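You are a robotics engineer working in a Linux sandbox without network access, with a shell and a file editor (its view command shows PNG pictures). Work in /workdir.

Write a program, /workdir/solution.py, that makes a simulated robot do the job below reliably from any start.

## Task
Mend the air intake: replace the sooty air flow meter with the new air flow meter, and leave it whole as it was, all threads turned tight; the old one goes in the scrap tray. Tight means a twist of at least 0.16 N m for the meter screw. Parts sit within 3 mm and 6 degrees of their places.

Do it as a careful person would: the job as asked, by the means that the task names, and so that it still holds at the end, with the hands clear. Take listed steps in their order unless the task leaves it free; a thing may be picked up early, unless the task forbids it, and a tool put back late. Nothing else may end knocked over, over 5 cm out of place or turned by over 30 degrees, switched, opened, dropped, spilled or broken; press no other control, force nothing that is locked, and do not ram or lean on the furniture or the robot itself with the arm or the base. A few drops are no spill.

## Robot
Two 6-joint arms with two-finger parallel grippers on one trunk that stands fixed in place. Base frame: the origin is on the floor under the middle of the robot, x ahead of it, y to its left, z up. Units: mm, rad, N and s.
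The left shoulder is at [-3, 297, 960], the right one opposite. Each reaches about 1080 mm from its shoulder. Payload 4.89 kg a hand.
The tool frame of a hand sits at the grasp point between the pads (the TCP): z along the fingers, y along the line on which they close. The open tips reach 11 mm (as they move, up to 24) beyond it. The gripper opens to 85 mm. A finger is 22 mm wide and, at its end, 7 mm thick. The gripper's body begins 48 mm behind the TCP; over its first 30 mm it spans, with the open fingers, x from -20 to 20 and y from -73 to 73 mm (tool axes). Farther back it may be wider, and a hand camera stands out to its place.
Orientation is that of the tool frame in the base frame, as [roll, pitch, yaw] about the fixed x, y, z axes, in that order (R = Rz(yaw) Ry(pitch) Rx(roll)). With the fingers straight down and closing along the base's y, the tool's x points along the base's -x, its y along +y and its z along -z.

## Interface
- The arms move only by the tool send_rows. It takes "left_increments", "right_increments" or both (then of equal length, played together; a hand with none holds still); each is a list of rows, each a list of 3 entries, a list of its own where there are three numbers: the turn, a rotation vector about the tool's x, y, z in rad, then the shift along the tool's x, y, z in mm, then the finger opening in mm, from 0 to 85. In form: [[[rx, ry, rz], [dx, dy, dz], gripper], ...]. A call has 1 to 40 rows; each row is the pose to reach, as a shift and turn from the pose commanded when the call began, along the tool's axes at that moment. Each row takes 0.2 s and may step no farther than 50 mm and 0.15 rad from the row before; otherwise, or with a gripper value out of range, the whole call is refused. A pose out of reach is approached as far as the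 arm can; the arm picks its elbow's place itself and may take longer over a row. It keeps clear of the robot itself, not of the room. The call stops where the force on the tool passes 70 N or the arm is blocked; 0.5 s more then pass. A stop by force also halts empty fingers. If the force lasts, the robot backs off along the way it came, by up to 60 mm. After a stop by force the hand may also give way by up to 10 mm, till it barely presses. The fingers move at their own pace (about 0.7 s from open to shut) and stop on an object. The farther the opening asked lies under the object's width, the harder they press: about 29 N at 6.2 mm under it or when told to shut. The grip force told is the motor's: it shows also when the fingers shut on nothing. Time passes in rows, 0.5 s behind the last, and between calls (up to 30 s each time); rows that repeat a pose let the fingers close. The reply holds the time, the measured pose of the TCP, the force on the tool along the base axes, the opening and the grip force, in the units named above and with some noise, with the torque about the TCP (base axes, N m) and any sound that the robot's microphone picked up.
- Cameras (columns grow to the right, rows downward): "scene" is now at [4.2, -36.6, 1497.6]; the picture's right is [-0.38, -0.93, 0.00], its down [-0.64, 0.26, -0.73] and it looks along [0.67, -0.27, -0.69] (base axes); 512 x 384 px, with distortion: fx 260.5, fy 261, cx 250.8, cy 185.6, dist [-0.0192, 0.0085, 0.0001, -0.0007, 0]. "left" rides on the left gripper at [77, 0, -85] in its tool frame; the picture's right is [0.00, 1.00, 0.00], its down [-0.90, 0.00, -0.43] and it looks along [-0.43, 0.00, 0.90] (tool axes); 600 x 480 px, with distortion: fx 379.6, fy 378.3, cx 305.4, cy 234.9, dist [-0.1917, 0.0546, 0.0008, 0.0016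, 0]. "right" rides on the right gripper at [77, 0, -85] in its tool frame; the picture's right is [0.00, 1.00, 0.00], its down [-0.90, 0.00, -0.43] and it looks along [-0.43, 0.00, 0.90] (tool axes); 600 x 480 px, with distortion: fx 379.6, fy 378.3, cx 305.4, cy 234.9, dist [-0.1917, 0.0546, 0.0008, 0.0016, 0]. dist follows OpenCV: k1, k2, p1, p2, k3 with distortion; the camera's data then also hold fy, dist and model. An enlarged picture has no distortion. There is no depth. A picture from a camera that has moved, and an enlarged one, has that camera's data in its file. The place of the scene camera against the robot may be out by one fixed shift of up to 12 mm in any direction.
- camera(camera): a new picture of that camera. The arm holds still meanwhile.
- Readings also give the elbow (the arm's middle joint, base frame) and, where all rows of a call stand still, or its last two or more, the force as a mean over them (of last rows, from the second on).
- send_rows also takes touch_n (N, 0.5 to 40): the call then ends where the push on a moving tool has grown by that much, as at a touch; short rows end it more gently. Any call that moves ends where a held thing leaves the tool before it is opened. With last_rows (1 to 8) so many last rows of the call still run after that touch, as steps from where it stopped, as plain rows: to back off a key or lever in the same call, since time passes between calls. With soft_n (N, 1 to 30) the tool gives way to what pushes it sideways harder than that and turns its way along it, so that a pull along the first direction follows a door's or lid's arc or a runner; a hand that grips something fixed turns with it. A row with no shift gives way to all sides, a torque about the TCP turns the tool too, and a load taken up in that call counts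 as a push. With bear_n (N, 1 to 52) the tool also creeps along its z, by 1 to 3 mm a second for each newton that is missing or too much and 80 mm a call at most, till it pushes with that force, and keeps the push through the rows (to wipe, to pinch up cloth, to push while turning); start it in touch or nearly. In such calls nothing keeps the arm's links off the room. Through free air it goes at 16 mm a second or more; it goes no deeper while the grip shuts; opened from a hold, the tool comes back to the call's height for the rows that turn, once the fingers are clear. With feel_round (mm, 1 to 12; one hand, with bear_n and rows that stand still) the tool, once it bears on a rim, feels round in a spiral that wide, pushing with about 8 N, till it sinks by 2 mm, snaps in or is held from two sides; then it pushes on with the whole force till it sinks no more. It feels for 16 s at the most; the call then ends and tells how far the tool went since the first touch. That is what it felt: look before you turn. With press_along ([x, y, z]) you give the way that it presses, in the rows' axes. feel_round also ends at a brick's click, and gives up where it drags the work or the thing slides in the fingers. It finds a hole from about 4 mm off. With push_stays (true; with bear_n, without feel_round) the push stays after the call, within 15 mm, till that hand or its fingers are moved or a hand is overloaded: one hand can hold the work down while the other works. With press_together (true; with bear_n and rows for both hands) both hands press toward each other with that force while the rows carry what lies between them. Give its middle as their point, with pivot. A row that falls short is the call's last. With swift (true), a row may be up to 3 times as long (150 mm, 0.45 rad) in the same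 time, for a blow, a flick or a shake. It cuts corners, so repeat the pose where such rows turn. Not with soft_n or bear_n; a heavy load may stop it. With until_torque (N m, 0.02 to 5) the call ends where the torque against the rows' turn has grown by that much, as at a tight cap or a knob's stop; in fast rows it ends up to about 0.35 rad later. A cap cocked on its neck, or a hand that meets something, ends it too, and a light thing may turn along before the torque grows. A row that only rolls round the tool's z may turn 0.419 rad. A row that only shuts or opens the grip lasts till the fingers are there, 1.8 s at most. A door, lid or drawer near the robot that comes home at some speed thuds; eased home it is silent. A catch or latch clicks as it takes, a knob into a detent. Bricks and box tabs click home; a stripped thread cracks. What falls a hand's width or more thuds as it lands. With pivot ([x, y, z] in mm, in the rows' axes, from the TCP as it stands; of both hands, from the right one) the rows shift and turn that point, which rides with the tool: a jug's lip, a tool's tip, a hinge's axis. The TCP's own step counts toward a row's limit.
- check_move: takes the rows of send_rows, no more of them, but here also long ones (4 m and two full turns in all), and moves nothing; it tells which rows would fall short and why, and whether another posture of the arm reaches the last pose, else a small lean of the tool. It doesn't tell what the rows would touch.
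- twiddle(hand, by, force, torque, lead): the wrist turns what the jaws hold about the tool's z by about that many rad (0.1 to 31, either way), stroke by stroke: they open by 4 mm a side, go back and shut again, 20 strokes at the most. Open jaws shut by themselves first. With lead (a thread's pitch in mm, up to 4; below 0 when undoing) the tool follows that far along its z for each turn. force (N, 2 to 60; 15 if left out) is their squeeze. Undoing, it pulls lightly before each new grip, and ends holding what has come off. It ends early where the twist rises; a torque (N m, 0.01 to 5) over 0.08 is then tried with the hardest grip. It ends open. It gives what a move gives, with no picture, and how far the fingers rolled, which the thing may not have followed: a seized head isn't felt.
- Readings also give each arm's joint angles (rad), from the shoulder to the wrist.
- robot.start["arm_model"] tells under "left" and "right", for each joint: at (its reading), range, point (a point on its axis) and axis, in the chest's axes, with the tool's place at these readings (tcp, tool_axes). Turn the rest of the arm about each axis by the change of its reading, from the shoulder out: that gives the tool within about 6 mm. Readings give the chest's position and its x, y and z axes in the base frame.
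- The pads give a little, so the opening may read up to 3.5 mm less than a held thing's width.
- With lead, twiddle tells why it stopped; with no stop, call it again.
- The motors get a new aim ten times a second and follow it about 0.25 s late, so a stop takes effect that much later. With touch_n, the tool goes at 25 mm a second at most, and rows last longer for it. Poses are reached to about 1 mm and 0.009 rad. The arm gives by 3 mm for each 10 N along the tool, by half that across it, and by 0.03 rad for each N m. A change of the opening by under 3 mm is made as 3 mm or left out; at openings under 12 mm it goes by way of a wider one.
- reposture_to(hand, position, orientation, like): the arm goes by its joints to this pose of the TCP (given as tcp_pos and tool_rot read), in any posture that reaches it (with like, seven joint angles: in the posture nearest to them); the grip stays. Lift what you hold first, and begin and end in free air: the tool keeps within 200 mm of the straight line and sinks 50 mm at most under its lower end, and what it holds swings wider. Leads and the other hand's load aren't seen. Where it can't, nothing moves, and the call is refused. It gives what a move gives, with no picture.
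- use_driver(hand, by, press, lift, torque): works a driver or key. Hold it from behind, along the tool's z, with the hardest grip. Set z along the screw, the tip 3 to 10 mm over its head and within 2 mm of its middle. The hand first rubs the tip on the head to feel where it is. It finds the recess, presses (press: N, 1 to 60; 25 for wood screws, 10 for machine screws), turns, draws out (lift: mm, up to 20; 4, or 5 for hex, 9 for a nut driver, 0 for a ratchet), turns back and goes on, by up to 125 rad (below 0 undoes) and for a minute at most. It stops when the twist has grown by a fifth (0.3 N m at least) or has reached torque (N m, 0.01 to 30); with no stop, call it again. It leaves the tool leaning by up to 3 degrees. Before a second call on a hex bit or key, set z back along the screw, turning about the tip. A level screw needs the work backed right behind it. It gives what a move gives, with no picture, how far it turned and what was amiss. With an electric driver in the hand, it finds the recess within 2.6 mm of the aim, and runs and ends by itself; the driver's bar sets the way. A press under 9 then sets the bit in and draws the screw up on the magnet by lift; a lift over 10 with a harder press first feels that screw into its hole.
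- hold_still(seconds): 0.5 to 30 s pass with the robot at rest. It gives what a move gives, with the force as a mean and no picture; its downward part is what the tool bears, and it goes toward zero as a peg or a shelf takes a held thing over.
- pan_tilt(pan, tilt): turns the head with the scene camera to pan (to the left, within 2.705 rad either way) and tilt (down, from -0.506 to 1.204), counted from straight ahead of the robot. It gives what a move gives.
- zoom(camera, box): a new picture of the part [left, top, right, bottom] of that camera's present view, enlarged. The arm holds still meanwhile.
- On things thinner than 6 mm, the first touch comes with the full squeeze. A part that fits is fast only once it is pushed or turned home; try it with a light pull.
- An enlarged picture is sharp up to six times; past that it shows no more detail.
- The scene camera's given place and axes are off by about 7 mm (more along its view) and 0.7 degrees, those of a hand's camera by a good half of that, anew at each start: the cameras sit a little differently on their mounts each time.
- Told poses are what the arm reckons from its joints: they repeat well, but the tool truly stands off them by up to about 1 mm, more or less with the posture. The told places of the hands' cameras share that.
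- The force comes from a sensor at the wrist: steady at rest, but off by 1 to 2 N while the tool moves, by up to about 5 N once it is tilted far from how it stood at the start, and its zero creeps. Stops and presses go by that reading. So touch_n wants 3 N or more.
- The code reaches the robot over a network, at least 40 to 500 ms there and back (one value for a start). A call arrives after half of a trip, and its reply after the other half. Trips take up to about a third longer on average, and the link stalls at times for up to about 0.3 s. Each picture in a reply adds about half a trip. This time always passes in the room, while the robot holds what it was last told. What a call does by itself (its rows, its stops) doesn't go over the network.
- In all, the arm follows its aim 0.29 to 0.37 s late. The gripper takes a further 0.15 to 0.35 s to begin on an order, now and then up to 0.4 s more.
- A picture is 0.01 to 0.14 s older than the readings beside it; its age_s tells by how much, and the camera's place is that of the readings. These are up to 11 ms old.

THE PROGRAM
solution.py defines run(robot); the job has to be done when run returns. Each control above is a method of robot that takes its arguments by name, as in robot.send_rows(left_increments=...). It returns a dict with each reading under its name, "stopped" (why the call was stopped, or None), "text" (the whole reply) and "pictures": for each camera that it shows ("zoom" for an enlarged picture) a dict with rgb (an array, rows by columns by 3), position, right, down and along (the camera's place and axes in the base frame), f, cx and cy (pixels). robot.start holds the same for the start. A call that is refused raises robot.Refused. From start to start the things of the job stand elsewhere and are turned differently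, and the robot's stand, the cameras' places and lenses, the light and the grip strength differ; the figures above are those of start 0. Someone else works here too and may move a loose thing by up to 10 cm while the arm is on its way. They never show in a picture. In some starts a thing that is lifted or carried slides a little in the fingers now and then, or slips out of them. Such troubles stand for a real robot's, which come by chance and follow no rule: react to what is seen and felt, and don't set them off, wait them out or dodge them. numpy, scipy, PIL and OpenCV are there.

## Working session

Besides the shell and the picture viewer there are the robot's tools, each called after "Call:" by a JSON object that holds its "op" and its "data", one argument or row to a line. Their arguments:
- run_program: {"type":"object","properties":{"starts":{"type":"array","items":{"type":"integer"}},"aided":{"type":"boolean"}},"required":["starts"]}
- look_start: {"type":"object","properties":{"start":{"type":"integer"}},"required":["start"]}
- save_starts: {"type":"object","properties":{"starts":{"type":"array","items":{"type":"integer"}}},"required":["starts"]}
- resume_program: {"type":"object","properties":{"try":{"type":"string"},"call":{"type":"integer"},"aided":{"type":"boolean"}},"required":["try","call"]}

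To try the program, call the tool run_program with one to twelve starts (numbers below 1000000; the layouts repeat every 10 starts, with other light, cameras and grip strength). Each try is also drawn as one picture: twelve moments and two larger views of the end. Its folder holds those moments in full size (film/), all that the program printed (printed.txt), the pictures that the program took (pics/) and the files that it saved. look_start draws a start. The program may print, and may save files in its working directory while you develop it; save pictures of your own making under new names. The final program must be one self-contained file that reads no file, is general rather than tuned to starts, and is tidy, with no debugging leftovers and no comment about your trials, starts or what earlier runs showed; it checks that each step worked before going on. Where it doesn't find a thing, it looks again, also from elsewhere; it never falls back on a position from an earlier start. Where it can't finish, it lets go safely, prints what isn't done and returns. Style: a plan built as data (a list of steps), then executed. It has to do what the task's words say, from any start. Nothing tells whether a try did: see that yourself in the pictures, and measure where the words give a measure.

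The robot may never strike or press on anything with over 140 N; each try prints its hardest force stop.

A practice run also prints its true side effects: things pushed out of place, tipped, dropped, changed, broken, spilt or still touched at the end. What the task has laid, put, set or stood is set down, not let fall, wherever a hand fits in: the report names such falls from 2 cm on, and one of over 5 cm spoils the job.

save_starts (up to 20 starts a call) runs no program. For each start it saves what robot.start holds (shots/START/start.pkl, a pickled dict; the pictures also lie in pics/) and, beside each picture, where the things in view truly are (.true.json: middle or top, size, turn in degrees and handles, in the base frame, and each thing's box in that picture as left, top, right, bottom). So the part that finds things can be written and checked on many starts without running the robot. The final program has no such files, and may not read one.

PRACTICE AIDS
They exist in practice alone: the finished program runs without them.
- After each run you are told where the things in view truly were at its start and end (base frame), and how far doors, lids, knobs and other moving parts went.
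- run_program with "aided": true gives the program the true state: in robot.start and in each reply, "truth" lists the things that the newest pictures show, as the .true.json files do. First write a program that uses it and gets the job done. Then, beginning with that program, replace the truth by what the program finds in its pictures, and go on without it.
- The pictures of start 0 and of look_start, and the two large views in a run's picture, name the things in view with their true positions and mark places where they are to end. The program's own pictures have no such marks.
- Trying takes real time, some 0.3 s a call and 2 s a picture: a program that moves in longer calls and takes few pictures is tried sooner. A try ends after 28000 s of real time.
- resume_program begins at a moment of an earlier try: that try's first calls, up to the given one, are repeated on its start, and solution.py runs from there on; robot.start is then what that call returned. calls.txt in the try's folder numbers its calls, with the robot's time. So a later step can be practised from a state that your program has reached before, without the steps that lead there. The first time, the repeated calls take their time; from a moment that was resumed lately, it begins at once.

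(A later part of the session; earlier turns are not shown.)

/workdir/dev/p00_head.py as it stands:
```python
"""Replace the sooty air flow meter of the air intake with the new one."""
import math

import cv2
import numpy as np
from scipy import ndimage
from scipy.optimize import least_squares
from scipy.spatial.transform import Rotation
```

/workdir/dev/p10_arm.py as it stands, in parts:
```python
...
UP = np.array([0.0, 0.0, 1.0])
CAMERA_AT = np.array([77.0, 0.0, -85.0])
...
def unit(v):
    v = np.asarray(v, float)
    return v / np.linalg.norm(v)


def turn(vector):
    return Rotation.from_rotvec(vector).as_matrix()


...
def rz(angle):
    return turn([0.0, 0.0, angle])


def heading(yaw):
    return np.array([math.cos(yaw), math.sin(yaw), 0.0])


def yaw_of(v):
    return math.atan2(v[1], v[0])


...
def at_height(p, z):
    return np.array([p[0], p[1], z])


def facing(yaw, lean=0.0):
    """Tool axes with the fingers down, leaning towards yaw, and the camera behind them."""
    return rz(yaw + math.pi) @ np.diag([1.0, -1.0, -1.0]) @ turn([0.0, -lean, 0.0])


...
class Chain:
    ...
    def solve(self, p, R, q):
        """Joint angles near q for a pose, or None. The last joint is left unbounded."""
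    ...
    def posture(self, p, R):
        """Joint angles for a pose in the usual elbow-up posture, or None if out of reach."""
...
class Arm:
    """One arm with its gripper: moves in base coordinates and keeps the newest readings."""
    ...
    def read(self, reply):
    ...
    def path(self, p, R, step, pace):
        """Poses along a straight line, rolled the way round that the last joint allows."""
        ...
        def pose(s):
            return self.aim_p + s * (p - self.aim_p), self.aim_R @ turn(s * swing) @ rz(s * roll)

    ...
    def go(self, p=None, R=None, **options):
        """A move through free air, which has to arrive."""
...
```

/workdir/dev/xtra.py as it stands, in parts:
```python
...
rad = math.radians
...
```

View /workdir/pics/m.png

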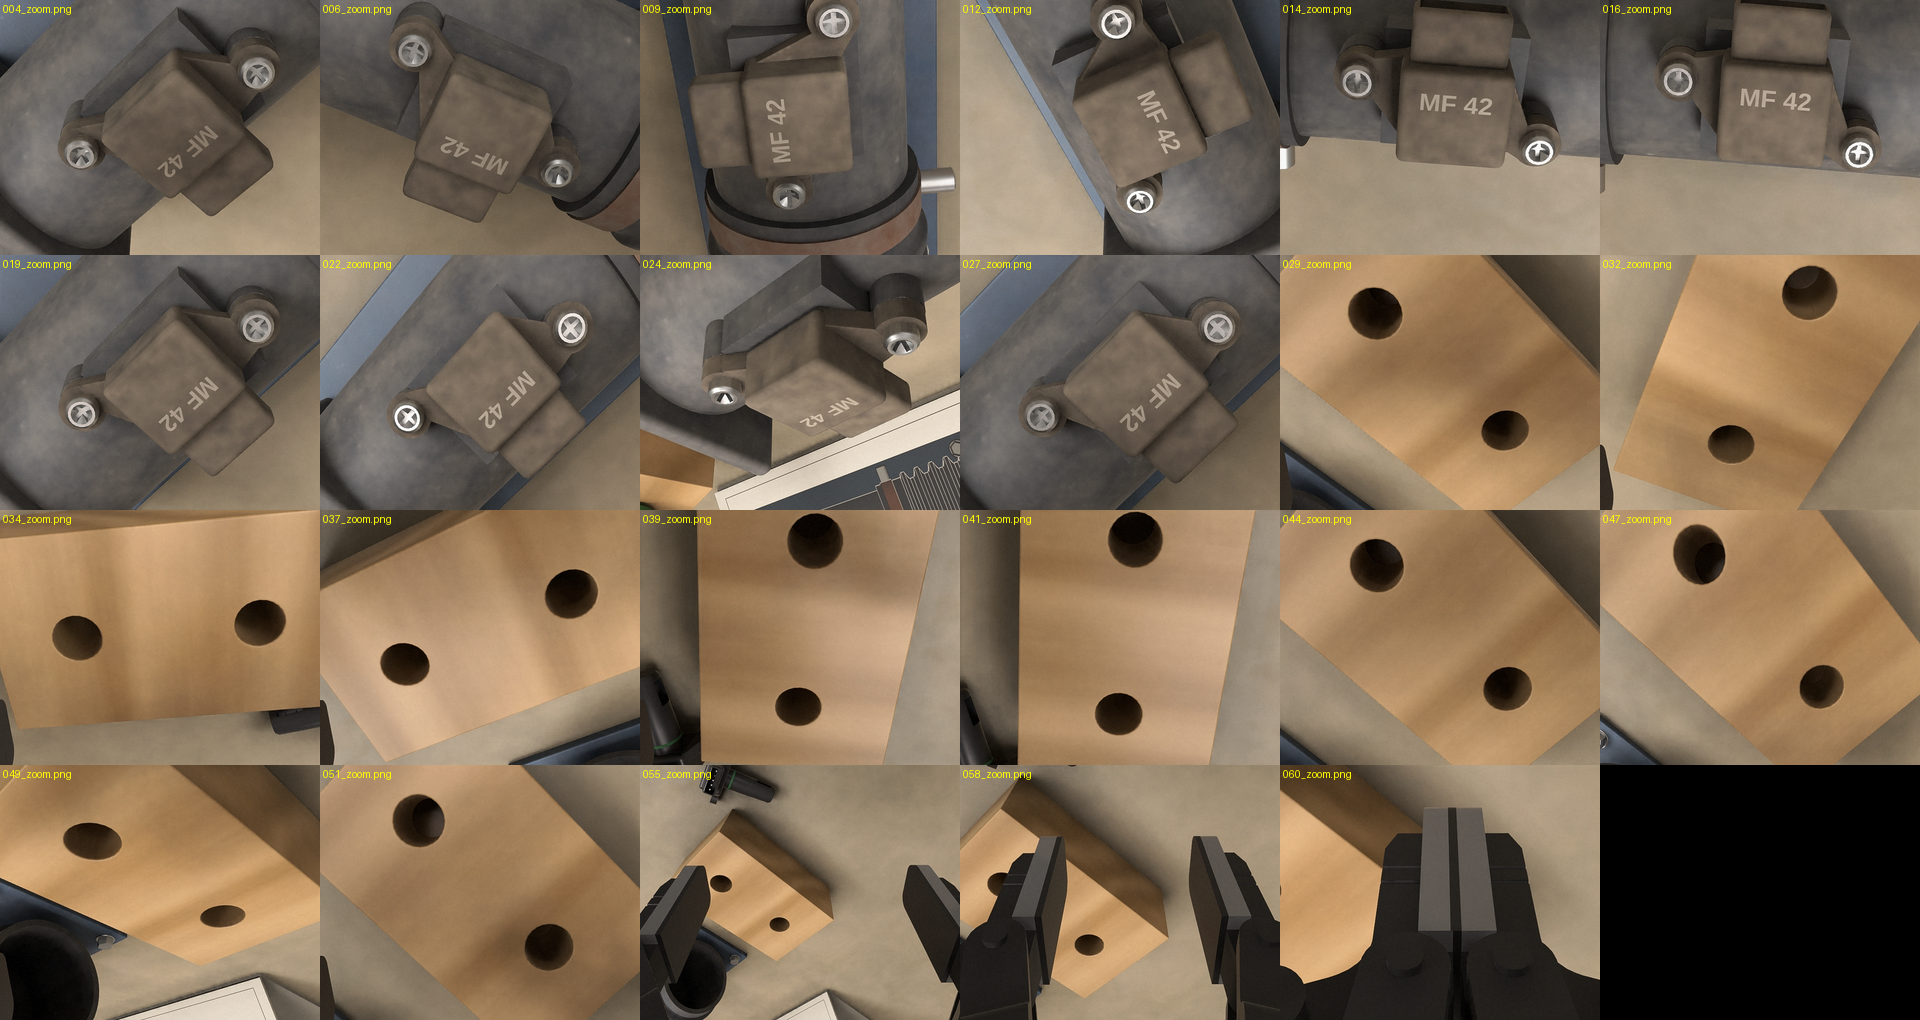

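```bash
cd /workdir/dev; cat > p20_view.py <<'EOF'


# ---------------------------------------------------------------- pictures

class View:
    """A picture with its camera. mount (turn, shift in the camera's axes) corrects the told pose."""

    def __init__(self, picture, mount):
        self.rgb = np.ascontiguousarray(picture["rgb"]).astype(np.uint8)
        self.told_p = np.array(picture["position"], float)
        axes = np.array([picture["right"], picture["down"], picture["along"]], float).T
        self.told_R = Rotation.from_matrix(axes).as_matrix()
        self.focal = np.array([picture["f"], picture.get("fy", picture["f"])], float)
        self.centre = np.array([picture["cx"], picture["cy"]], float)
        dist = picture.get("dist")
        self.dist = np.zeros(5) if dist is None else np.array(dist, float)
        self.size = np.array(self.rgb.shape[1::-1], float)
        self.remount(mount)

    def remount(self, mount):
        self.p = self.told_p + self.told_R @ mount[3:]
        self.R = self.told_R @ turn(mount[:3])

    def project(self, points):
        local = (np.asarray(points, float) - self.p) @ self.R
        depth = np.maximum(local[..., 2], 1.0)
        x, y = local[..., 0] / depth, local[..., 1] / depth
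        if self.dist.any():
            k1, k2, p1, p2, k3 = self.dist
            r2 = np.minimum(x * x + y * y, 2.5)
            gain = 1 + r2 * (k1 + r2 * (k2 + r2 * k3))
            x, y = (x * gain + 2 * p1 * x * y + p2 * (r2 + 2 * x * x),
                    y * gain + p1 * (r2 + 2 * y * y) + 2 * p2 * x * y)
        return np.stack([x, y], -1) * self.focal + self.centre

    def rays(self, pixels):
        pixels = np.asarray(pixels, float)
        xy = (pixels.reshape(-1, 2) - self.centre) / self.focal
        if self.dist.any():
            xy = cv2.undistortPoints(xy[:, None], np.eye(3), self.dist)[:, 0]
        rays = np.c_[xy, np.ones(len(xy))] @ self.R.T
        return (rays / np.linalg.norm(rays, axis=1, keepdims=True)).reshape(pixels.shape[:-1] + (3,))

    def on_level(self, pixels, z):
        rays = self.rays(pixels)
        return self.p + rays * ((z - self.p[2]) / np.minimum(rays[..., 2], -1e-3))[..., None]

    def scale(self, point):
        """Pixels for each mm at that point."""
        return self.focal[0] / max((np.asarray(point) - self.p) @ self.R[:, 2], 1.0)

    def shows(self, points, margin=2.0):
        pixels = self.project(points)
        return np.all((pixels > margin) & (pixels < self.size - 1 - margin), axis=-1)

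    def sample(self, image, points):
        """Values of an image of this view at a 2-D array of points in the room."""
        pixels = self.project(points).astype(np.float32)
        return cv2.remap(image, pixels, None, cv2.INTER_LINEAR, borderMode=cv2.BORDER_REPLICATE)

    def grey(self, blur=0.8):
        return cv2.GaussianBlur(self.rgb.astype(np.float32).mean(axis=2), (0, 0), blur)

    def shades(self, blur=0.8):
        """Logarithm of the brightness, so that steps count alike in light and shadow."""
        return np.log(self.grey(blur) + 8.0)


def level_grid(centre, half, pitch):
    """A square of points on the level of centre; rows run along y, columns along x."""
    steps = np.arange(-half, half + pitch / 2, pitch)
    x, y = np.meshgrid(steps, steps)
    return np.asarray(centre, float) + np.stack([x, y, 0 * x], -1)


def meet(sightings):
    """The point nearest to the rays (view, pixel), and how far the worst ray misses it."""
    A, b, parts = np.zeros((3, 3)), np.zeros(3), []
    for view, pixel in sightings:
        ray = view.rays(pixel)
        across = np.eye(3) - np.outer(ray, ray)
        A, b = A + across, b + across @ view.p
        parts.append((across, view.p))
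    point = np.linalg.lstsq(A, b, rcond=None)[0]
    return point, max(np.linalg.norm(across @ (point - p)) for across, p in parts)


def trace_circle(view, image, centre, radius, reach, sign=1.0):
    """Fit a level circle to the edge within reach of a guess, the image rising outwards for
    sign 1. Returns its centre, its radius and the share of the rim that lies on it."""
    angles = np.linspace(0, 2 * math.pi, 72, endpoint=False)
    spokes = np.stack([np.cos(angles), np.sin(angles), 0 * angles], -1)
    centre, share = np.array(centre, float), 0.0
    for span in (reach, max(reach / 2.5, 0.35)):
        steps = radius + np.linspace(-span, span, 41)
        points = centre + spokes[:, None] * steps[None, :, None]
        slope = sign * np.gradient(view.sample(image, points), axis=1)
        weight = np.clip(slope - 0.6 * slope.max(axis=1, keepdims=True), 0, None) + 1e-12
        weight *= np.abs(np.arange(41) - slope.argmax(axis=1)[:, None]) <= 6
        rim = spokes[:, :2] * ((weight * steps).sum(axis=1) / weight.sum(axis=1))[:, None]
        tolerance = max(0.08, 0.5 / view.scale(centre))
        fit = least_squares(lambda x: np.linalg.norm(rim - x[:2], axis=1) - x[2], [0.0, 0.0, radius],
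                            loss="cauchy", f_scale=tolerance)
        centre, radius = centre + [fit.x[0], fit.x[1], 0.0], fit.x[2]
        share = np.mean(np.abs(fit.fun) < 2 * tolerance)
    return centre, radius, share


def fit_mount(views, pixels, points):
    """The camera's error on its mount and the places of some marks, from their pixels in views."""
    spread = np.array([0.005] * 3 + [2.5] * 3)

    def misses(x):
        marks, out = x[6:].reshape(-1, 3), [0.1 * x[:6] / spread]
        for view, seen in zip(views, pixels):
            view.remount(x[:6])
            out.append(((view.project(marks) - seen) / view.scale(marks[0])).ravel())
        return np.concatenate(out)

    fit = least_squares(misses, np.r_[np.zeros(6), np.ravel(points)], x_scale=np.r_[spread, np.ones(np.size(points))])
    return fit.x[:6], fit.x[6:].reshape(-1, 3), np.abs(misses(fit.x)[6:]).max()
EOF
cat > lib.py <<'EOF'
import glob
exec(''.join(open('/workdir/dev/'+f).read() for f in sorted(x.split('/')[-1] for x in glob.glob('/workdir/dev/p[0-9][0-9]_*.py'))))
import pickle, json, time
np.set_printoptions(suppress=True, precision=3, linewidth=160)
def loadpic(path):
    from PIL import Image
    d=json.load(open(path.replace('.png','.json'))); d['rgb']=np.array(Image.open(path).convert('RGB')); return d
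def sheet(ims, cols, w=400, out='/workdir/pics/m.png'):
    ims=[cv2.cvtColor(m,cv2.COLOR_GRAY2RGB) if m.ndim==2 else m for m in ims]
    ims=[cv2.resize(m,(w,int(m.shape[0]*w/m.shape[1])),interpolation=cv2.INTER_AREA if m.shape[1]>w else cv2.INTER_CUBIC) for m in ims]
    h=max(m.shape[0] for m in ims); W=np.zeros((h*((len(ims)+cols-1)//cols),w*min(cols,len(ims)),3),np.uint8)
    for i,m in enumerate(ims): W[(i//cols)*h:(i//cols)*h+m.shape[0],(i%cols)*w:(i%cols+1)*w]=m
    cv2.imwrite(out,W[...,::-1])
def draw(im, view, pts, col=(255,255,0), r=0):
    for q in view.project(np.asarray(pts).reshape(-1,3)):
        if np.all(np.abs(q)<5000): cv2.circle(im,(int(q[0]*8),int(q[1]*8)),r*8,col,-1 if r==0 else 1,cv2.LINE_AA,3)
def ring(c,r,n=60):
    a=np.linspace(0,2*np.pi,n); return np.asarray(c)+r*np.stack([np.cos(a),np.sin(a),0*a],-1)
EOF
cat > t1.py <<'EOF'
from lib import *
for s,yaw in ((5,-45),(2,-38),(16,-45),(4,-45)):
    d=pickle.load(open(f'../runs/013_start{s}/cal.pkl','rb'))
    V=[View(p,np.zeros(6)) for p in d['holes']]
    ax=heading(np.radians(yaw+90))
    G=[d['S']+35*ax,d['S']-35*ax]
    px=[];VV=[]
    for v in V:
        im=v.shades(); o=[];ok=True
        for g in G:
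            c,r,sh=trace_circle(v,im,g,9.5,7)
            c,r,sh=trace_circle(v,im,c,9.5,2); o.append(v.project(c)); ok&=sh>.7
        if ok: px.append(np.array(o)); VV.append(v)
    m,P,worst=fit_mount(VV,px,G)
    print(s,len(VV),'mount',np.degrees(m[:3]),m[3:],'\n  P',P[0],P[1],'sep',np.linalg.norm(P[0]-P[1]),'mid-S',P.mean(0)-d['S'],'worst',worst,'r',trace_circle(VV[0],VV[0].shades(),P[0],9.5,2)[1:])
    print('  res',np.array([np.abs((v.project(P)-p)/v.scale(P[0])).max() for v,p in zip(VV,px)]))
    for sub in ([0,1,3,5,7,8],[0,2,4,6,8],[0,2,4,7],[1,3,6,8]):
        m2,P2,w2=fit_mount([VV[i] for i in sub],[px[i] for i in sub],G); print('   sub',sub,np.degrees(m2[:3]-m[:3]),m2[3:]-m[3:],(P2-P).mean(0),round(w2,2))
    np.save(f'mount{s}.npy',m)
EOF
python3 t1.py
```

```text
5 10 mount [ 0.038 -0.008  0.206] [-2.167  2.566  6.092] 
  P [651.43  -84.901 790.61 ] [ 600.549 -135.739  790.51 ] sep 71.92650577080654 mid-S [-0.01 -0.32  0.56] worst 0.24797748108412077 r (np.float64(9.745508456232455), np.float64(1.0))
  res [0.176 0.118 0.18  0.127 0.13  0.118 0.113 0.047 0.248 0.169]
   sub [0, 1, 3, 5, 7, 8] [-0.158 -0.055 -0.053] [ 0.17  -0.6    0.175] [-0.071 -0.005 -0.133] 0.27
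   sub [0, 2, 4, 6, 8] [-0.072  0.01  -0.109] [-0.021 -0.138 -1.957] [ 0.002 -0.029  0.063] 0.26
   sub [0, 2, 4, 7] [-0.17  -0.277 -0.053] [ 0.782  1.375 -3.793] [0.008 0.052 4.259] 0.14
   sub [1, 3, 6, 8] [-0.058  0.027 -0.117] [-0.05  -0.304 -1.43 ] [-0.102 -0.035 -0.104] 0.18
2 9 mount [ 0.479 -0.194  0.128] [ 0.911  0.328 -3.977] 
  P [794.891  52.876 790.885] [750.45   -3.513 790.81 ] sep 71.7963442741084 mid-S [0.671 0.681 0.848] worst 0.14583681987874123 r (np.float64(9.708145529615944), np.float64(1.0))
  res [0.05  0.042 0.146 0.055 0.136 0.046 0.091 0.068 0.138]
   sub [0, 1, 3, 5, 7, 8] [-0.095  0.008  0.013] [-0.06  -0.354  0.109] [-0.029 -0.013 -0.055] 0.12
   sub [0, 2, 4, 6, 8] [-0.016  0.095 -0.182] [-0.291 -0.016 -0.812] [-0.008  0.019  0.057] 0.15
   sub [0, 2, 4, 7] [-0.241 -0.048 -0.099] [ 0.194 -2.212  3.066] [-0.026 -0.03  -3.476] 0.1
   sub [1, 3, 6, 8] [-0.02   0.149 -0.17 ] [-0.511 -0.129 -0.27 ] [ 0.005  0.02  -0.082] 0.08
16 8 mount [ 0.355 -0.093  0.525] [-2.311 -2.431  6.013] 
  P [651.317 -84.902 791.15 ] [ 600.522 -135.751  791.198] sep 71.87296061971429 mid-S [-0.081 -0.327  1.174] worst 0.16419335666305543 r (np.float64(9.610808138601737), np.float64(1.0))
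  res [0.135 0.152 0.121 0.063 0.164 0.101 0.1   0.092]Traceback (most recent call last):
  File "/workdir/dev/t1.py", line 18, in <module>
    m2,P2,w2=fit_mount([VV[i] for i in sub],[px[i] for i in sub],G); print('   sub',sub,np.degrees(m2[:3]-m[:3]),m2[3:]-m[3:],(P2-P).mean(0),round(w2,2))
                        ~~^^^
IndexError: list index out of range
```

```bash
cd /workdir/dev; cat > t2.py <<'EOF'
from lib import *
m=np.load('mount5.npy')
d=pickle.load(open('../runs/013_start5/cal.pkl','rb'))
V=[View(p,m) for p in d['screws']]
# triangulate screw top rings
G=[np.array([799,-247.7,845.]),np.array([822,-293.7,845.])]
S=[]
for g in G:
    for it in range(2):
        sg=[]
        for v in V:
            c,r,sh=trace_circle(v,v.shades(),g,3.6,.9,-1)
            if sh>.6: sg.append((v,v.project(c)))
        g,w=meet(sg)
    print(g,w,len(sg),r); S.append(g)
C=(S[0]+S[1])/2; Rm=rz(np.radians(-45)); print(C,(S[0]-C)@Rm)
def ortho(v,origin,ex,ey,hx,hy,k=9):
    x,y=np.meshgrid(np.arange(-hx*k,hx*k)/k,-np.arange(-hy*k,hy*k)/k)
    im=v.sample(v.rgb,origin+x[...,None]*ex+y[...,None]*ey)
    im=(255*(im/255.)**.6).astype(np.uint8)
    for t in range(-hx+hx%5,hx,5): cv2.line(im,((t+hx)*k,0),((t+hx)*k,2*hy*k),(0,255,255) if t%10==0 else (0,110,110),1); cv2.putText(im,str(t),((t+hx)*k,12),0,.35,(255,255,0))
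    for t in range(-hy+hy%5,hy,5): cv2.line(im,(0,(hy-t)*k),(2*hx*k,(hy-t)*k),(0,255,255) if t%10==0 else (0,110,110),1); cv2.putText(im,str(t),(0,(hy-t)*k),0,.35,(255,255,0))
    return im
Z=pickle.load(open('../runs/005_start5/z.pkl','rb')); W=[View(p,m) for p in Z]
ims=[ortho(V[7],at_height(C,853),Rm[:,0],Rm[:,1],36,34),ortho(V[7],at_height(C,841.5),Rm[:,0],Rm[:,1],36,34),ortho(W[7],at_height(C,835)-8*Rm[:,1],Rm[:,0],UP,36,34)]
sheet(ims,3,648)
EOF
python3 t2.py
```

```text
[ 799.134 -248.129  845.735] 0.4242067437668641 9 3.6749951663925375
[ 822.416 -294.086  845.73 ] 0.5617319949330047 10 3.6737213064438055
[ 810.775 -271.107  845.732] [-24.48    8.017   0.003]
```

View /workdir/pics/m.png

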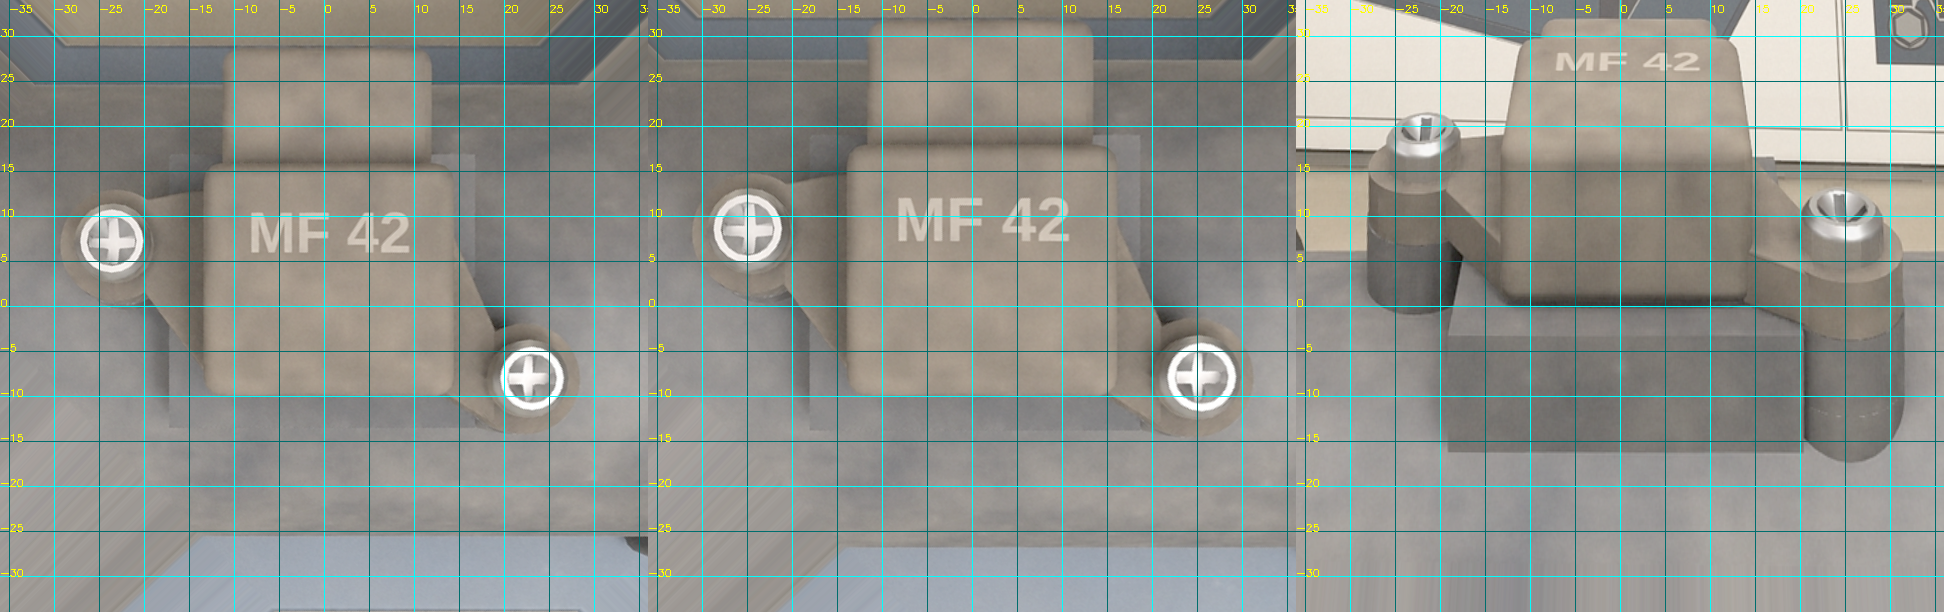

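```bash
cd /workdir/dev; cat > p30_shape.py <<'EOF'


# ---------------------------------------------------------------- shapes and their outlines

def block(x, y, z, edge=0.0):
    """Corners of a box, given by its three ranges, with its edges rounded off."""
    corners = np.array([[a, b, c] for a in x for b in y for c in z], float)
    if not edge:
        return corners
    inward = np.sign(corners.mean(axis=0) - corners) * edge
    bevels = np.array([[0, 1, 1], [1, 0, 1], [1, 1, 0], [1, 0.3, 0.3], [0.3, 1, 0.3], [0.3, 0.3, 1]])
    return (corners[:, None] + inward[:, None] * bevels).reshape(-1, 3)


def lathe(profile, x=0.0, y=0.0, sides=24):
    """A round solid about an upright axis, from (radius, height) pairs."""
    a = np.linspace(0, 2 * math.pi, sides, endpoint=False)
    return np.vstack([np.c_[x + r * np.cos(a), y + r * np.sin(a), np.full(sides, z)] for r, z in profile])


def slab(corners, z):
    return np.array([[x, y, h] for x, y in corners for h in z], float)


class Pose:
    """Where a thing is: its origin and its axes."""

    def __init__(self, p, R=None):
        self.p, self.R = np.array(p, float), np.eye(3) if R is None else np.array(R, float)

    def __call__(self, points):
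        return np.asarray(points, float) @ self.R.T + self.p

    def __matmul__(self, other):
        return Pose(self(other.p), self.R @ other.R)

    def inverse(self):
        return Pose(-self.p @ self.R, self.R.T)

    @property
    def yaw(self):
        return yaw_of(self.R[:, 0])

    @property
    def tilt(self):
        return math.acos(min(1.0, max(-1.0, self.R[2, 2])))


def paint(view, parts, shrink=1):
    """The mask that convex parts (in room coordinates) cover in a view, made smaller by shrink."""
    mask = np.zeros((int(view.size[1]) // shrink, int(view.size[0]) // shrink), np.uint8)
    for part in parts:
        pixels = np.clip((view.project(part) + 0.5) / shrink - 0.5, -4000, 4000)
        cv2.fillConvexPoly(mask, cv2.convexHull(np.round(pixels * 8).astype(np.int32)), 1, shift=3)
    return mask


def outline(view, parts, pose, gap, hidden=None):
    """Points of the model that form its outline in a view, with their outward normals there."""
    placed = [pose(part) for part in parts]
    cover = paint(view, placed)
    cover = cover if hidden is None else cover | hidden
    points, normals = [np.zeros((0, 3))], [np.zeros((0, 2))]
    for part, world in zip(parts, placed):
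        pixels = view.project(world)
        hull = cv2.convexHull(pixels.astype(np.float32), returnPoints=False)[:, 0]
        hull = np.r_[hull, hull[0]]
        edges = np.diff(pixels[hull], axis=0)
        lengths = np.linalg.norm(edges, axis=1) + 1e-9
        ends = np.cumsum(lengths)
        along = np.arange(gap / 2, min(ends[-1], 6000.0), gap)
        k = np.searchsorted(ends, along)
        s = (1 - (ends[k] - along) / lengths[k])[:, None]
        points.append(part[hull[k]] * (1 - s) + part[hull[k + 1]] * s)
        normals.append(edges[k][:, ::-1] * [1, -1] / lengths[k][:, None])
    points, normals = np.vstack(points), np.vstack(normals)
    inside = view.shows(pose(points), 5.0)
    points, normals = points[inside], normals[inside]
    outside = np.round(view.project(pose(points)) + 2.5 * normals).astype(int)
    free = cover[outside[:, 1], outside[:, 0]] == 0
    return points[free], normals[free]


def find_edges(image, pixels, normals, reach, least):
    """Offsets along the normals to the best rise of the image, and whether there is one."""
    steps = np.arange(-math.ceil(reach) - 2, math.ceil(reach) + 3, dtype=float)
    lines = (pixels[:, None] + normals[:, None] * steps[None, :, None]).astype(np.float32)
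    profile = cv2.remap(image, lines, None, cv2.INTER_LINEAR, borderMode=cv2.BORDER_REPLICATE)
    rise = profile[:, 2:] - profile[:, :-2]
    steps = steps[1:-1]
    best = (rise * np.exp(-0.5 * (steps / (reach + 1)) ** 2))[:, 1:-1].argmax(axis=1) + 1
    rows = np.arange(len(best))
    before, peak, after = rise[rows, best - 1], rise[rows, best], rise[rows, best + 1]
    shift = np.clip((after - before) / np.maximum(4 * peak - 2 * before - 2 * after, 1e-6), -0.5, 0.5)
    return steps[best] + shift, peak > least


def fit_outline(views, images, parts, pose, stiff, reaches, least, hidden=None):
    """Move a model till its outline lies on edges where the images rise outwards. stiff holds
    the expected errors (three turns, three shifts, base axes; 0 locks one), reaches the search
    widths in mm. Returns the pose and the share of the outline that found its edge."""
    stiff = np.array(stiff, float)
    free = stiff > 0
    hidden = hidden or [None] * len(views)
    first, total, share = pose, np.zeros(6), 0.0
    for reach in reaches:
        rows, misses, count = [], [], 0
        for view, image, mask in zip(views, images, hidden):
            scale = view.scale(pose.p)
            points, normals = outline(view, parts, pose, max(3.0, 0.4 * scale), mask)
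            if not len(points):
                continue
            world = pose(points)
            pixels = view.project(world)
            offsets, good = find_edges(image, pixels, normals, max(1.5, reach * scale), least)
            pull = np.stack([((view.project(world + 0.1 * e) - pixels) * normals).sum(axis=1) for e in np.eye(3)], -1)
            rows.append((np.c_[np.cross(world - pose.p, pull), pull] * 10 / scale)[good])
            misses.append(offsets[good] / scale)
            count += len(points)
        if sum(map(len, misses)) < 8:
            return first, 0.0
        J, miss = np.vstack(rows)[:, free], np.concatenate(misses)
        width = max(reach / 3, 0.5 / scale, 0.1)
        hold, step = (3 * width / stiff[free]) ** 2, np.zeros(free.sum())
        for _ in range(6):
            weight = 1 / (1 + ((miss - J @ step) / width) ** 2)
            step = np.linalg.solve(J.T @ (J * weight[:, None]) + np.diag(hold),
                                   J.T @ (miss * weight) - hold * total[free])
        share = np.sum(np.abs(miss - J @ step) < max(0.35, 1.2 / scale)) / count
        total[free] += step
        full = np.zeros(6)
        full[free] = step
        pose = Pose(pose.p + full[3:], turn(full[:3]) @ pose.R)
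    return pose, share
EOF
cat > t3.py <<'EOF'
from lib import *
m=np.load('mount5.npy')
Z=pickle.load(open('../runs/005_start5/z.pkl','rb')); W=[View(p,m) for p in Z[:6]]
names='hx y0 y1 top cx y2 c0 c1 e1x e1y e2x e2y er eh wh pr pl ch w1a w1b w2a w2b ww'.split()
x0=np.array([14,-13,13,18,11.7,27,3,15,-24.5,5,24.5,-11,6.5,6.5,5.5,8.8,44,1.5,-10.5,10,-13,4.5,5.2])
def model(x):
    g=dict(zip(names,x)); globals().update(g)
    return [block((-hx,hx),(y0,y1),(0,top),2),block((-cx,cx),(y1-3,y2),(c0,c1),1.2),
      lathe([(er,0),(er,eh)],e1x,e1y),lathe([(er,0),(er,eh)],e2x,e2y),
      slab([(-hx,w1a),(-hx,w1b),(e1x+4,e1y+ww-1),(e1x+4,e1y-ww)],(0,wh)),slab([(hx,w2a),(hx,w2b),(e2x-4,e2y+ww),(e2x-4,e2y-ww)],(0,wh)),
      lathe([(pr,0),(pr,-pl+ch),(pr-ch,-pl)])]
ims=[v.shades(1.0) for v in W]
best=None
def lying(yaw): return rz(yaw)@turn([np.radians(81),0,0])
for yaw in np.radians([-26,154]):
    R=lying(yaw); P=Pose(np.array([517,-116,757])-R@[0,5,-13],R)
    P,sh=fit_outline(W,ims,model(x0),P,[.3]*3+[10]*3,[6,6,4,4,3,2,1,1],.1); print(P.p,np.degrees(P.tilt),np.degrees(P.yaw),sh)
    if best is None or sh>best[1]: best=(P,sh)
P=best[0]; x=x0.copy()
# shape fit: finite differences on signed distance of found edge pixels to the model outline
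for it,reach in enumerate([2,1.5,1,1,.7]):
    obs=[]
    for v,im in zip(W,ims):
        pts,nr=outline(v,model(x),P,4); px=v.project(P(pts)); o,g=find_edges(im,px,nr,reach*v.scale(P.p),.1); obs.append((px+nr*o[:,None])[g])
    def res(y):
        PP=Pose(P.p+y[3:6],turn(y[:3]/30)@P.R); parts=model(y[6:]); out=[(y[6:]-x0)*.15]
        for v,e in zip(W,obs):
            D=[]
            for part in parts:
                h=cv2.convexHull(v.project(PP(part)).astype(np.float32),returnPoints=False)[:,0]; a=v.project(PP(part))[h]; b=np.roll(a,-1,0)-a; n=b[:,::-1]*[1,-1]/(np.linalg.norm(b,axis=1,keepdims=True)+1e-9)
                D.append(((e[:,None]-a)*n).sum(-1).max(1))
            out.append(np.min(D,0)/v.scale(P.p))
        return np.concatenate(out)
    f=least_squares(res,np.r_[np.zeros(6),x],loss='cauchy',f_scale=.25,diff_step=None,max_nfev=15); y=f.x; x=y[6:]; P=Pose(P.p+y[3:6],turn(y[:3]/30)@P.R)
print({n:round(float(v),2) for n,v in zip(names,x)},np.median(np.abs(f.fun)),P.p,np.degrees(P.tilt), min(P(p)[:,2].min() for p in model(x)))
out=[]
for v in W:
    im=v.rgb.copy(); draw(im,v,P(outline(v,model(x),P,4)[0]),(255,0,0)); out.append(im)
sheet(out,3,520)
EOF
python3 t3.py
```

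```text
[ 511.873 -128.475  754.949] 79.60920885217504 -25.523578205852743 0.4401013391241404
[ 525.316 -109.575  754.516] 69.95487371674034 140.58942845829478 0.09222011385199241
{'hx': 14.0, 'y0': -12.75, 'y1': 13.09, 'top': 17.66, 'cx': 11.79, 'y2': 26.66, 'c0': 4.27, 'c1': 13.33, 'e1x': -24.87, 'e1y': 5.2, 'e2x': 23.72, 'e2y': -10.92, 'er': 6.72, 'eh': 5.7, 'wh': 5.61, 'pr': 8.16, 'pl': 44.29, 'ch': 1.94, 'w1a': -10.1, 'w1b': 11.94, 'w2a': -11.69, 'w2b': 4.55, 'ww': 6.47} 0.11067879457821926 [ 511.879 -128.858  755.076] 81.0656890851136 740.3976568745752
```

View /workdir/pics/m.png

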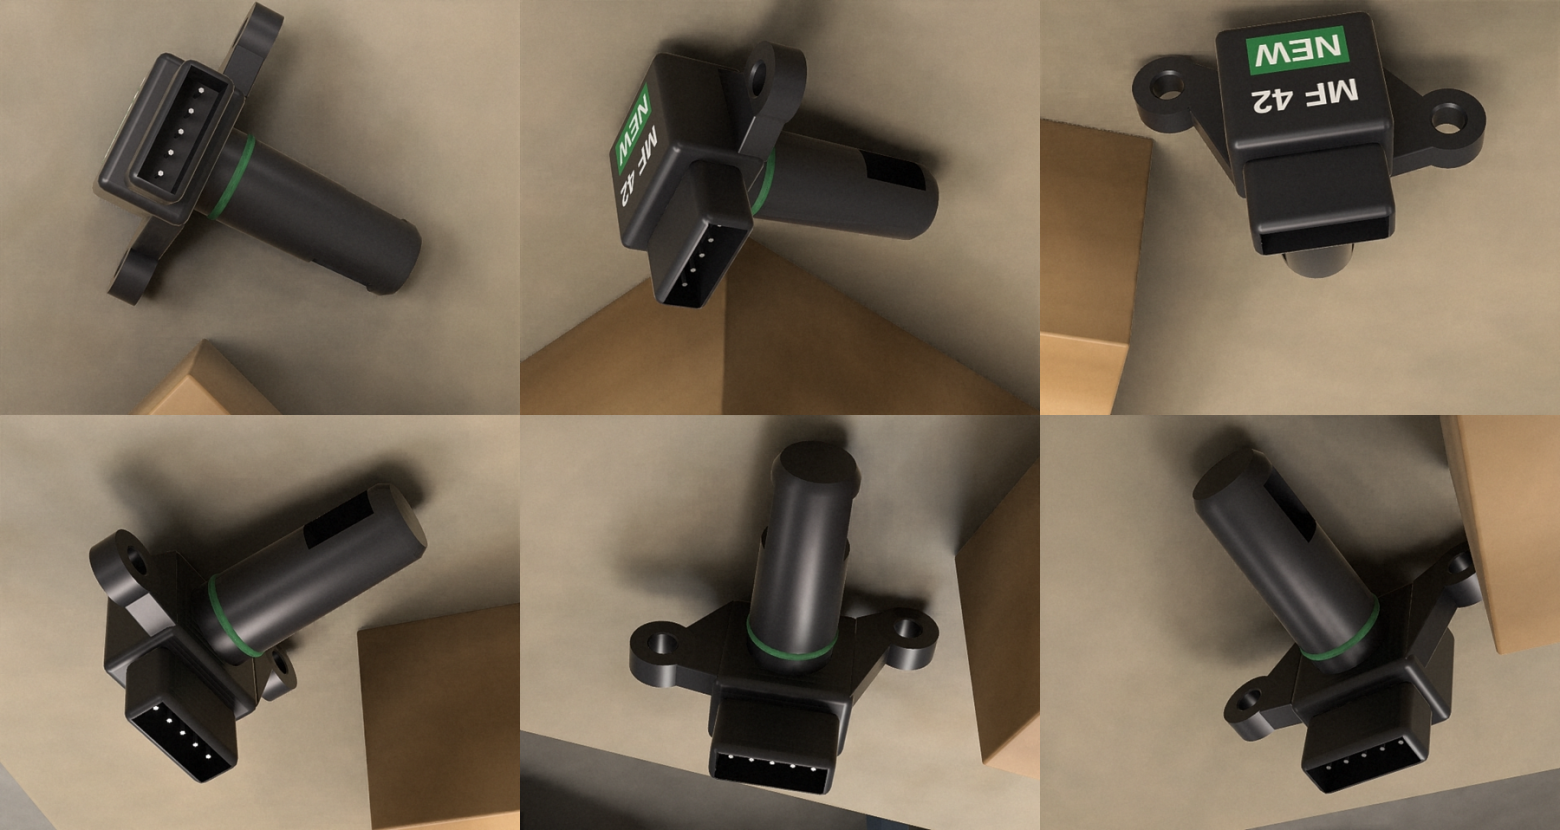

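```bash
cd /workdir/dev; sed -i 's/r\*8,col,-1 if r==0 else 1/max(6,r*8),col,-1 if r==0 else 1/' lib.py; cat > t4.py <<'EOF'
from lib import *
out=[]
for s,yaw in ((5,-45),(2,-38),(16,-45),(4,-45)):
    d=pickle.load(open(f'../runs/013_start{s}/cal.pkl','rb'))
    V=[View(p,np.zeros(6)) for p in d['holes']]; ax=heading(np.radians(yaw+90)); G=[d['S']+35*ax,d['S']-35*ax]; px=[];VV=[]
    for v in V:
        im=v.shades(); o=[];ok=True
        for g in G:
            c,r,sh=trace_circle(v,im,g,9.5,7); c,r,sh=trace_circle(v,im,c,9.5,2); o.append(v.project(c)); ok&=sh>.7
        if ok: px.append(np.array(o)); VV.append(v)
    m,P,worst=fit_mount(VV,px,G); np.save(f'mount{s}.npy',m)
    V=[View(p,m) for p in d['screws']]
    Rm=rz(np.radians(-45))
    for v in [V[i] for i in (0,1,3,5,-3,-1)]:
      for e in ([-24.5,8,0],[24.5,-8,0]):
        c=v.project(d['M']+Rm@e+[0.5,-.5,0]); h=int(8*v.scale(d['M']))
        out.append(cv2.getRectSubPix(v.rgb,(2*h,2*h),tuple(map(float,c))))
sheet(out,12,150)
EOF
python3 t4.py
```

```text
(no output)
```

View /workdir/pics/m.png

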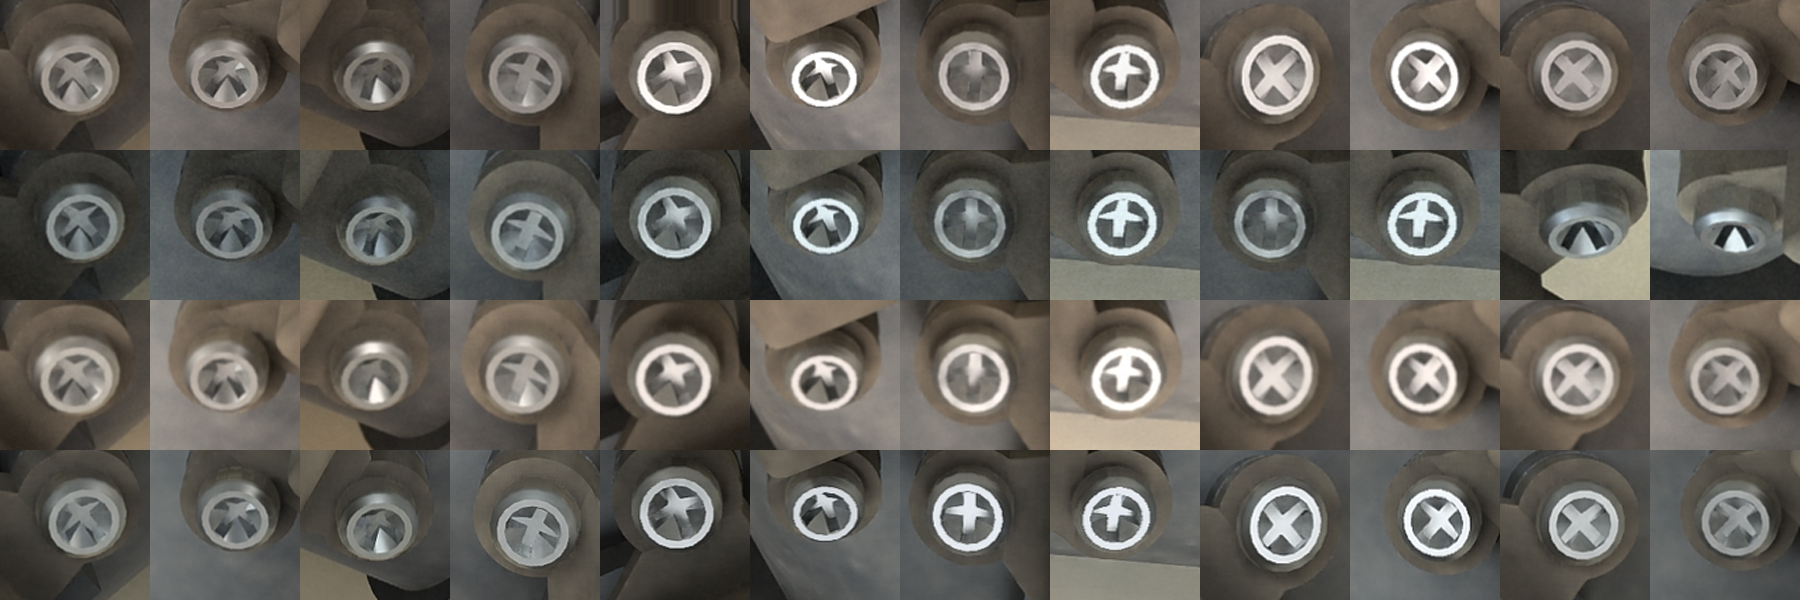

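```bash
cd /workdir/dev; cat > p25_eye.py <<'EOF'


class Eye:
    """A camera of the robot; arm is the arm that carries it, if any."""

    def __init__(self, robot, name, arm=None):
        self.robot, self.name, self.arm = robot, name, arm
        self.mount = np.zeros(6)
        self.wide = View(robot.start["pictures"][name], self.mount)
        if arm:
            self.in_tool = (arm.R.T @ (self.wide.told_p - arm.p), arm.R.T @ self.wide.told_R)

    def picture(self):
        picture = self.robot.camera(camera=self.name)["pictures"][self.name]
        self.wide = View(picture, self.mount)
        return View(picture, self.mount)

    def look(self, target, half):
        """An enlarged picture of what lies within half mm of target."""
        wide = self.wide
        if self.arm:
            wide.told_p, wide.told_R = self.arm.p + self.arm.R @ self.in_tool[0], self.arm.R @ self.in_tool[1]
        wide.remount(self.mount)
        angles = np.linspace(0, 2 * math.pi, 12, endpoint=False)
        ray = unit(target - wide.p)
        right = unit(np.cross(wide.R[:, 1], ray))
        rim = target + half * (np.outer(np.cos(angles), right) + np.outer(np.sin(angles), np.cross(ray, right)))
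        pixels = wide.project(rim)
        low, high = pixels.min(axis=0), pixels.max(axis=0)
        extent = np.minimum(np.maximum(high - low, wide.size / 8), wide.size)
        low = np.clip((low + high - extent) / 2, 0, wide.size - extent)
        box = [float(x) for x in np.r_[low, low + extent]]
        return View(self.robot.zoom(camera=self.name, box=box)["pictures"]["zoom"], self.mount)

    def stance(self, target, distance, yaw, pitch, lean=None):
        """The tool pose from which the camera sees target at that distance, looking towards yaw
        and pitch away from straight down; None if the arm does not reach it."""
        R = facing(yaw, pitch - math.radians(15) if lean is None else lean)
        camera = target - distance * (math.sin(pitch) * heading(yaw) - math.cos(pitch) * UP)
        p = camera - R @ CAMERA_AT
        return None if self.arm.chain.posture(p, R) is None else (p, R)
EOF
cat > e11.py <<'EOF'
def run(robot):
    L, R = Arm(robot, 'left'), Arm(robot, 'right')
    S, E = Eye(robot, 'scene'), Eye(robot, 'right', R)
    L.go(L.base + [330, -130, 1060]); R.go(R.base + [400, -120, 1080])
    T = {}
    def note(r):
        for t in r['truth']:
            if 'centre' in t or t['name'] not in T: T[t['name']] = t
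    note(robot.start)
    out = {'T': T}
    raw = []
    zoom0 = robot.zoom
    class Rb:
        start = robot.start
        def zoom(s, **k):
            r = robot.zoom(**k); raw.append(r['pictures']['zoom']); return r
        def camera(s, **k):
            r = robot.camera(**k); note(r); raw.append(r['pictures'][k['camera']]); return r
    S.robot = E.robot = Rb()
    def keep(k): out.setdefault(k, []).append(raw[-1])
    v = S.picture(); keep('scene')
    c = v.on_level(v.centre, 750); S.look(c, 520); keep('scene')
    def see(k, target, half, dist, yaw, pitch, wide=False):
        st = E.stance(np.array(target, float), dist, rad(yaw), rad(pitch))
        if st is None: print('skip', k, yaw, pitch); return
        R.go(*st)
        if wide: E.picture(); keep(k + '_wide')
        if half: E.look(np.array(target, float), half); keep(k)
    st = np.array(T['meter stand']['centre']) + [0, 0, 25]; m = np.array(T['sooty air flow meter']['centre']) + [0, 0, 23]
    see('stand_top', st, 130, 340, 30, 20, True)
    for yaw, pitch, dist in [(30, 45, 220), (110, 25, 190), (170, 10, 190), (-70, 25, 190), (-110, 8, 190), (0, 5, 190)]:
        see('holes', st, 62, dist, yaw, pitch)
    n = np.array(T['new air flow meter']['centre'])
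    for yaw, pitch in [(30, 20), (80, 35), (-20, 35), (30, 50)]:
        see('new', n, 60, 250, yaw, pitch)
    see('intake', m + [20, -10, 0], 100, 260, 15, 25, True)
    see('screws', m, 42, 170, 110, 5); see('screws', m, 42, 170, -70, 5)
    if 'green screwdriver' not in T: see('x', m + [200, -80, 0], 0, 300, 10, 50, True)
    d = np.array(T['green screwdriver']['centre']) + [0, 0, 25]
    for yaw, pitch in [(-25, 55), (10, 50), (45, 55)]:
        see('driver', d, 65, 260, yaw, pitch)
    t = np.array(T['scrap tray'].get('centre', T['scrap tray'].get('top')))
    see('tray', t, 110, 300, 0, 35)
    pickle.dump(out, open('data.pkl', 'wb'))
EOF
cat p00_head.py p10_arm.py p20_view.py p25_eye.py xtra.py e11.py > ../solution.py
```

```text
(no output)
```

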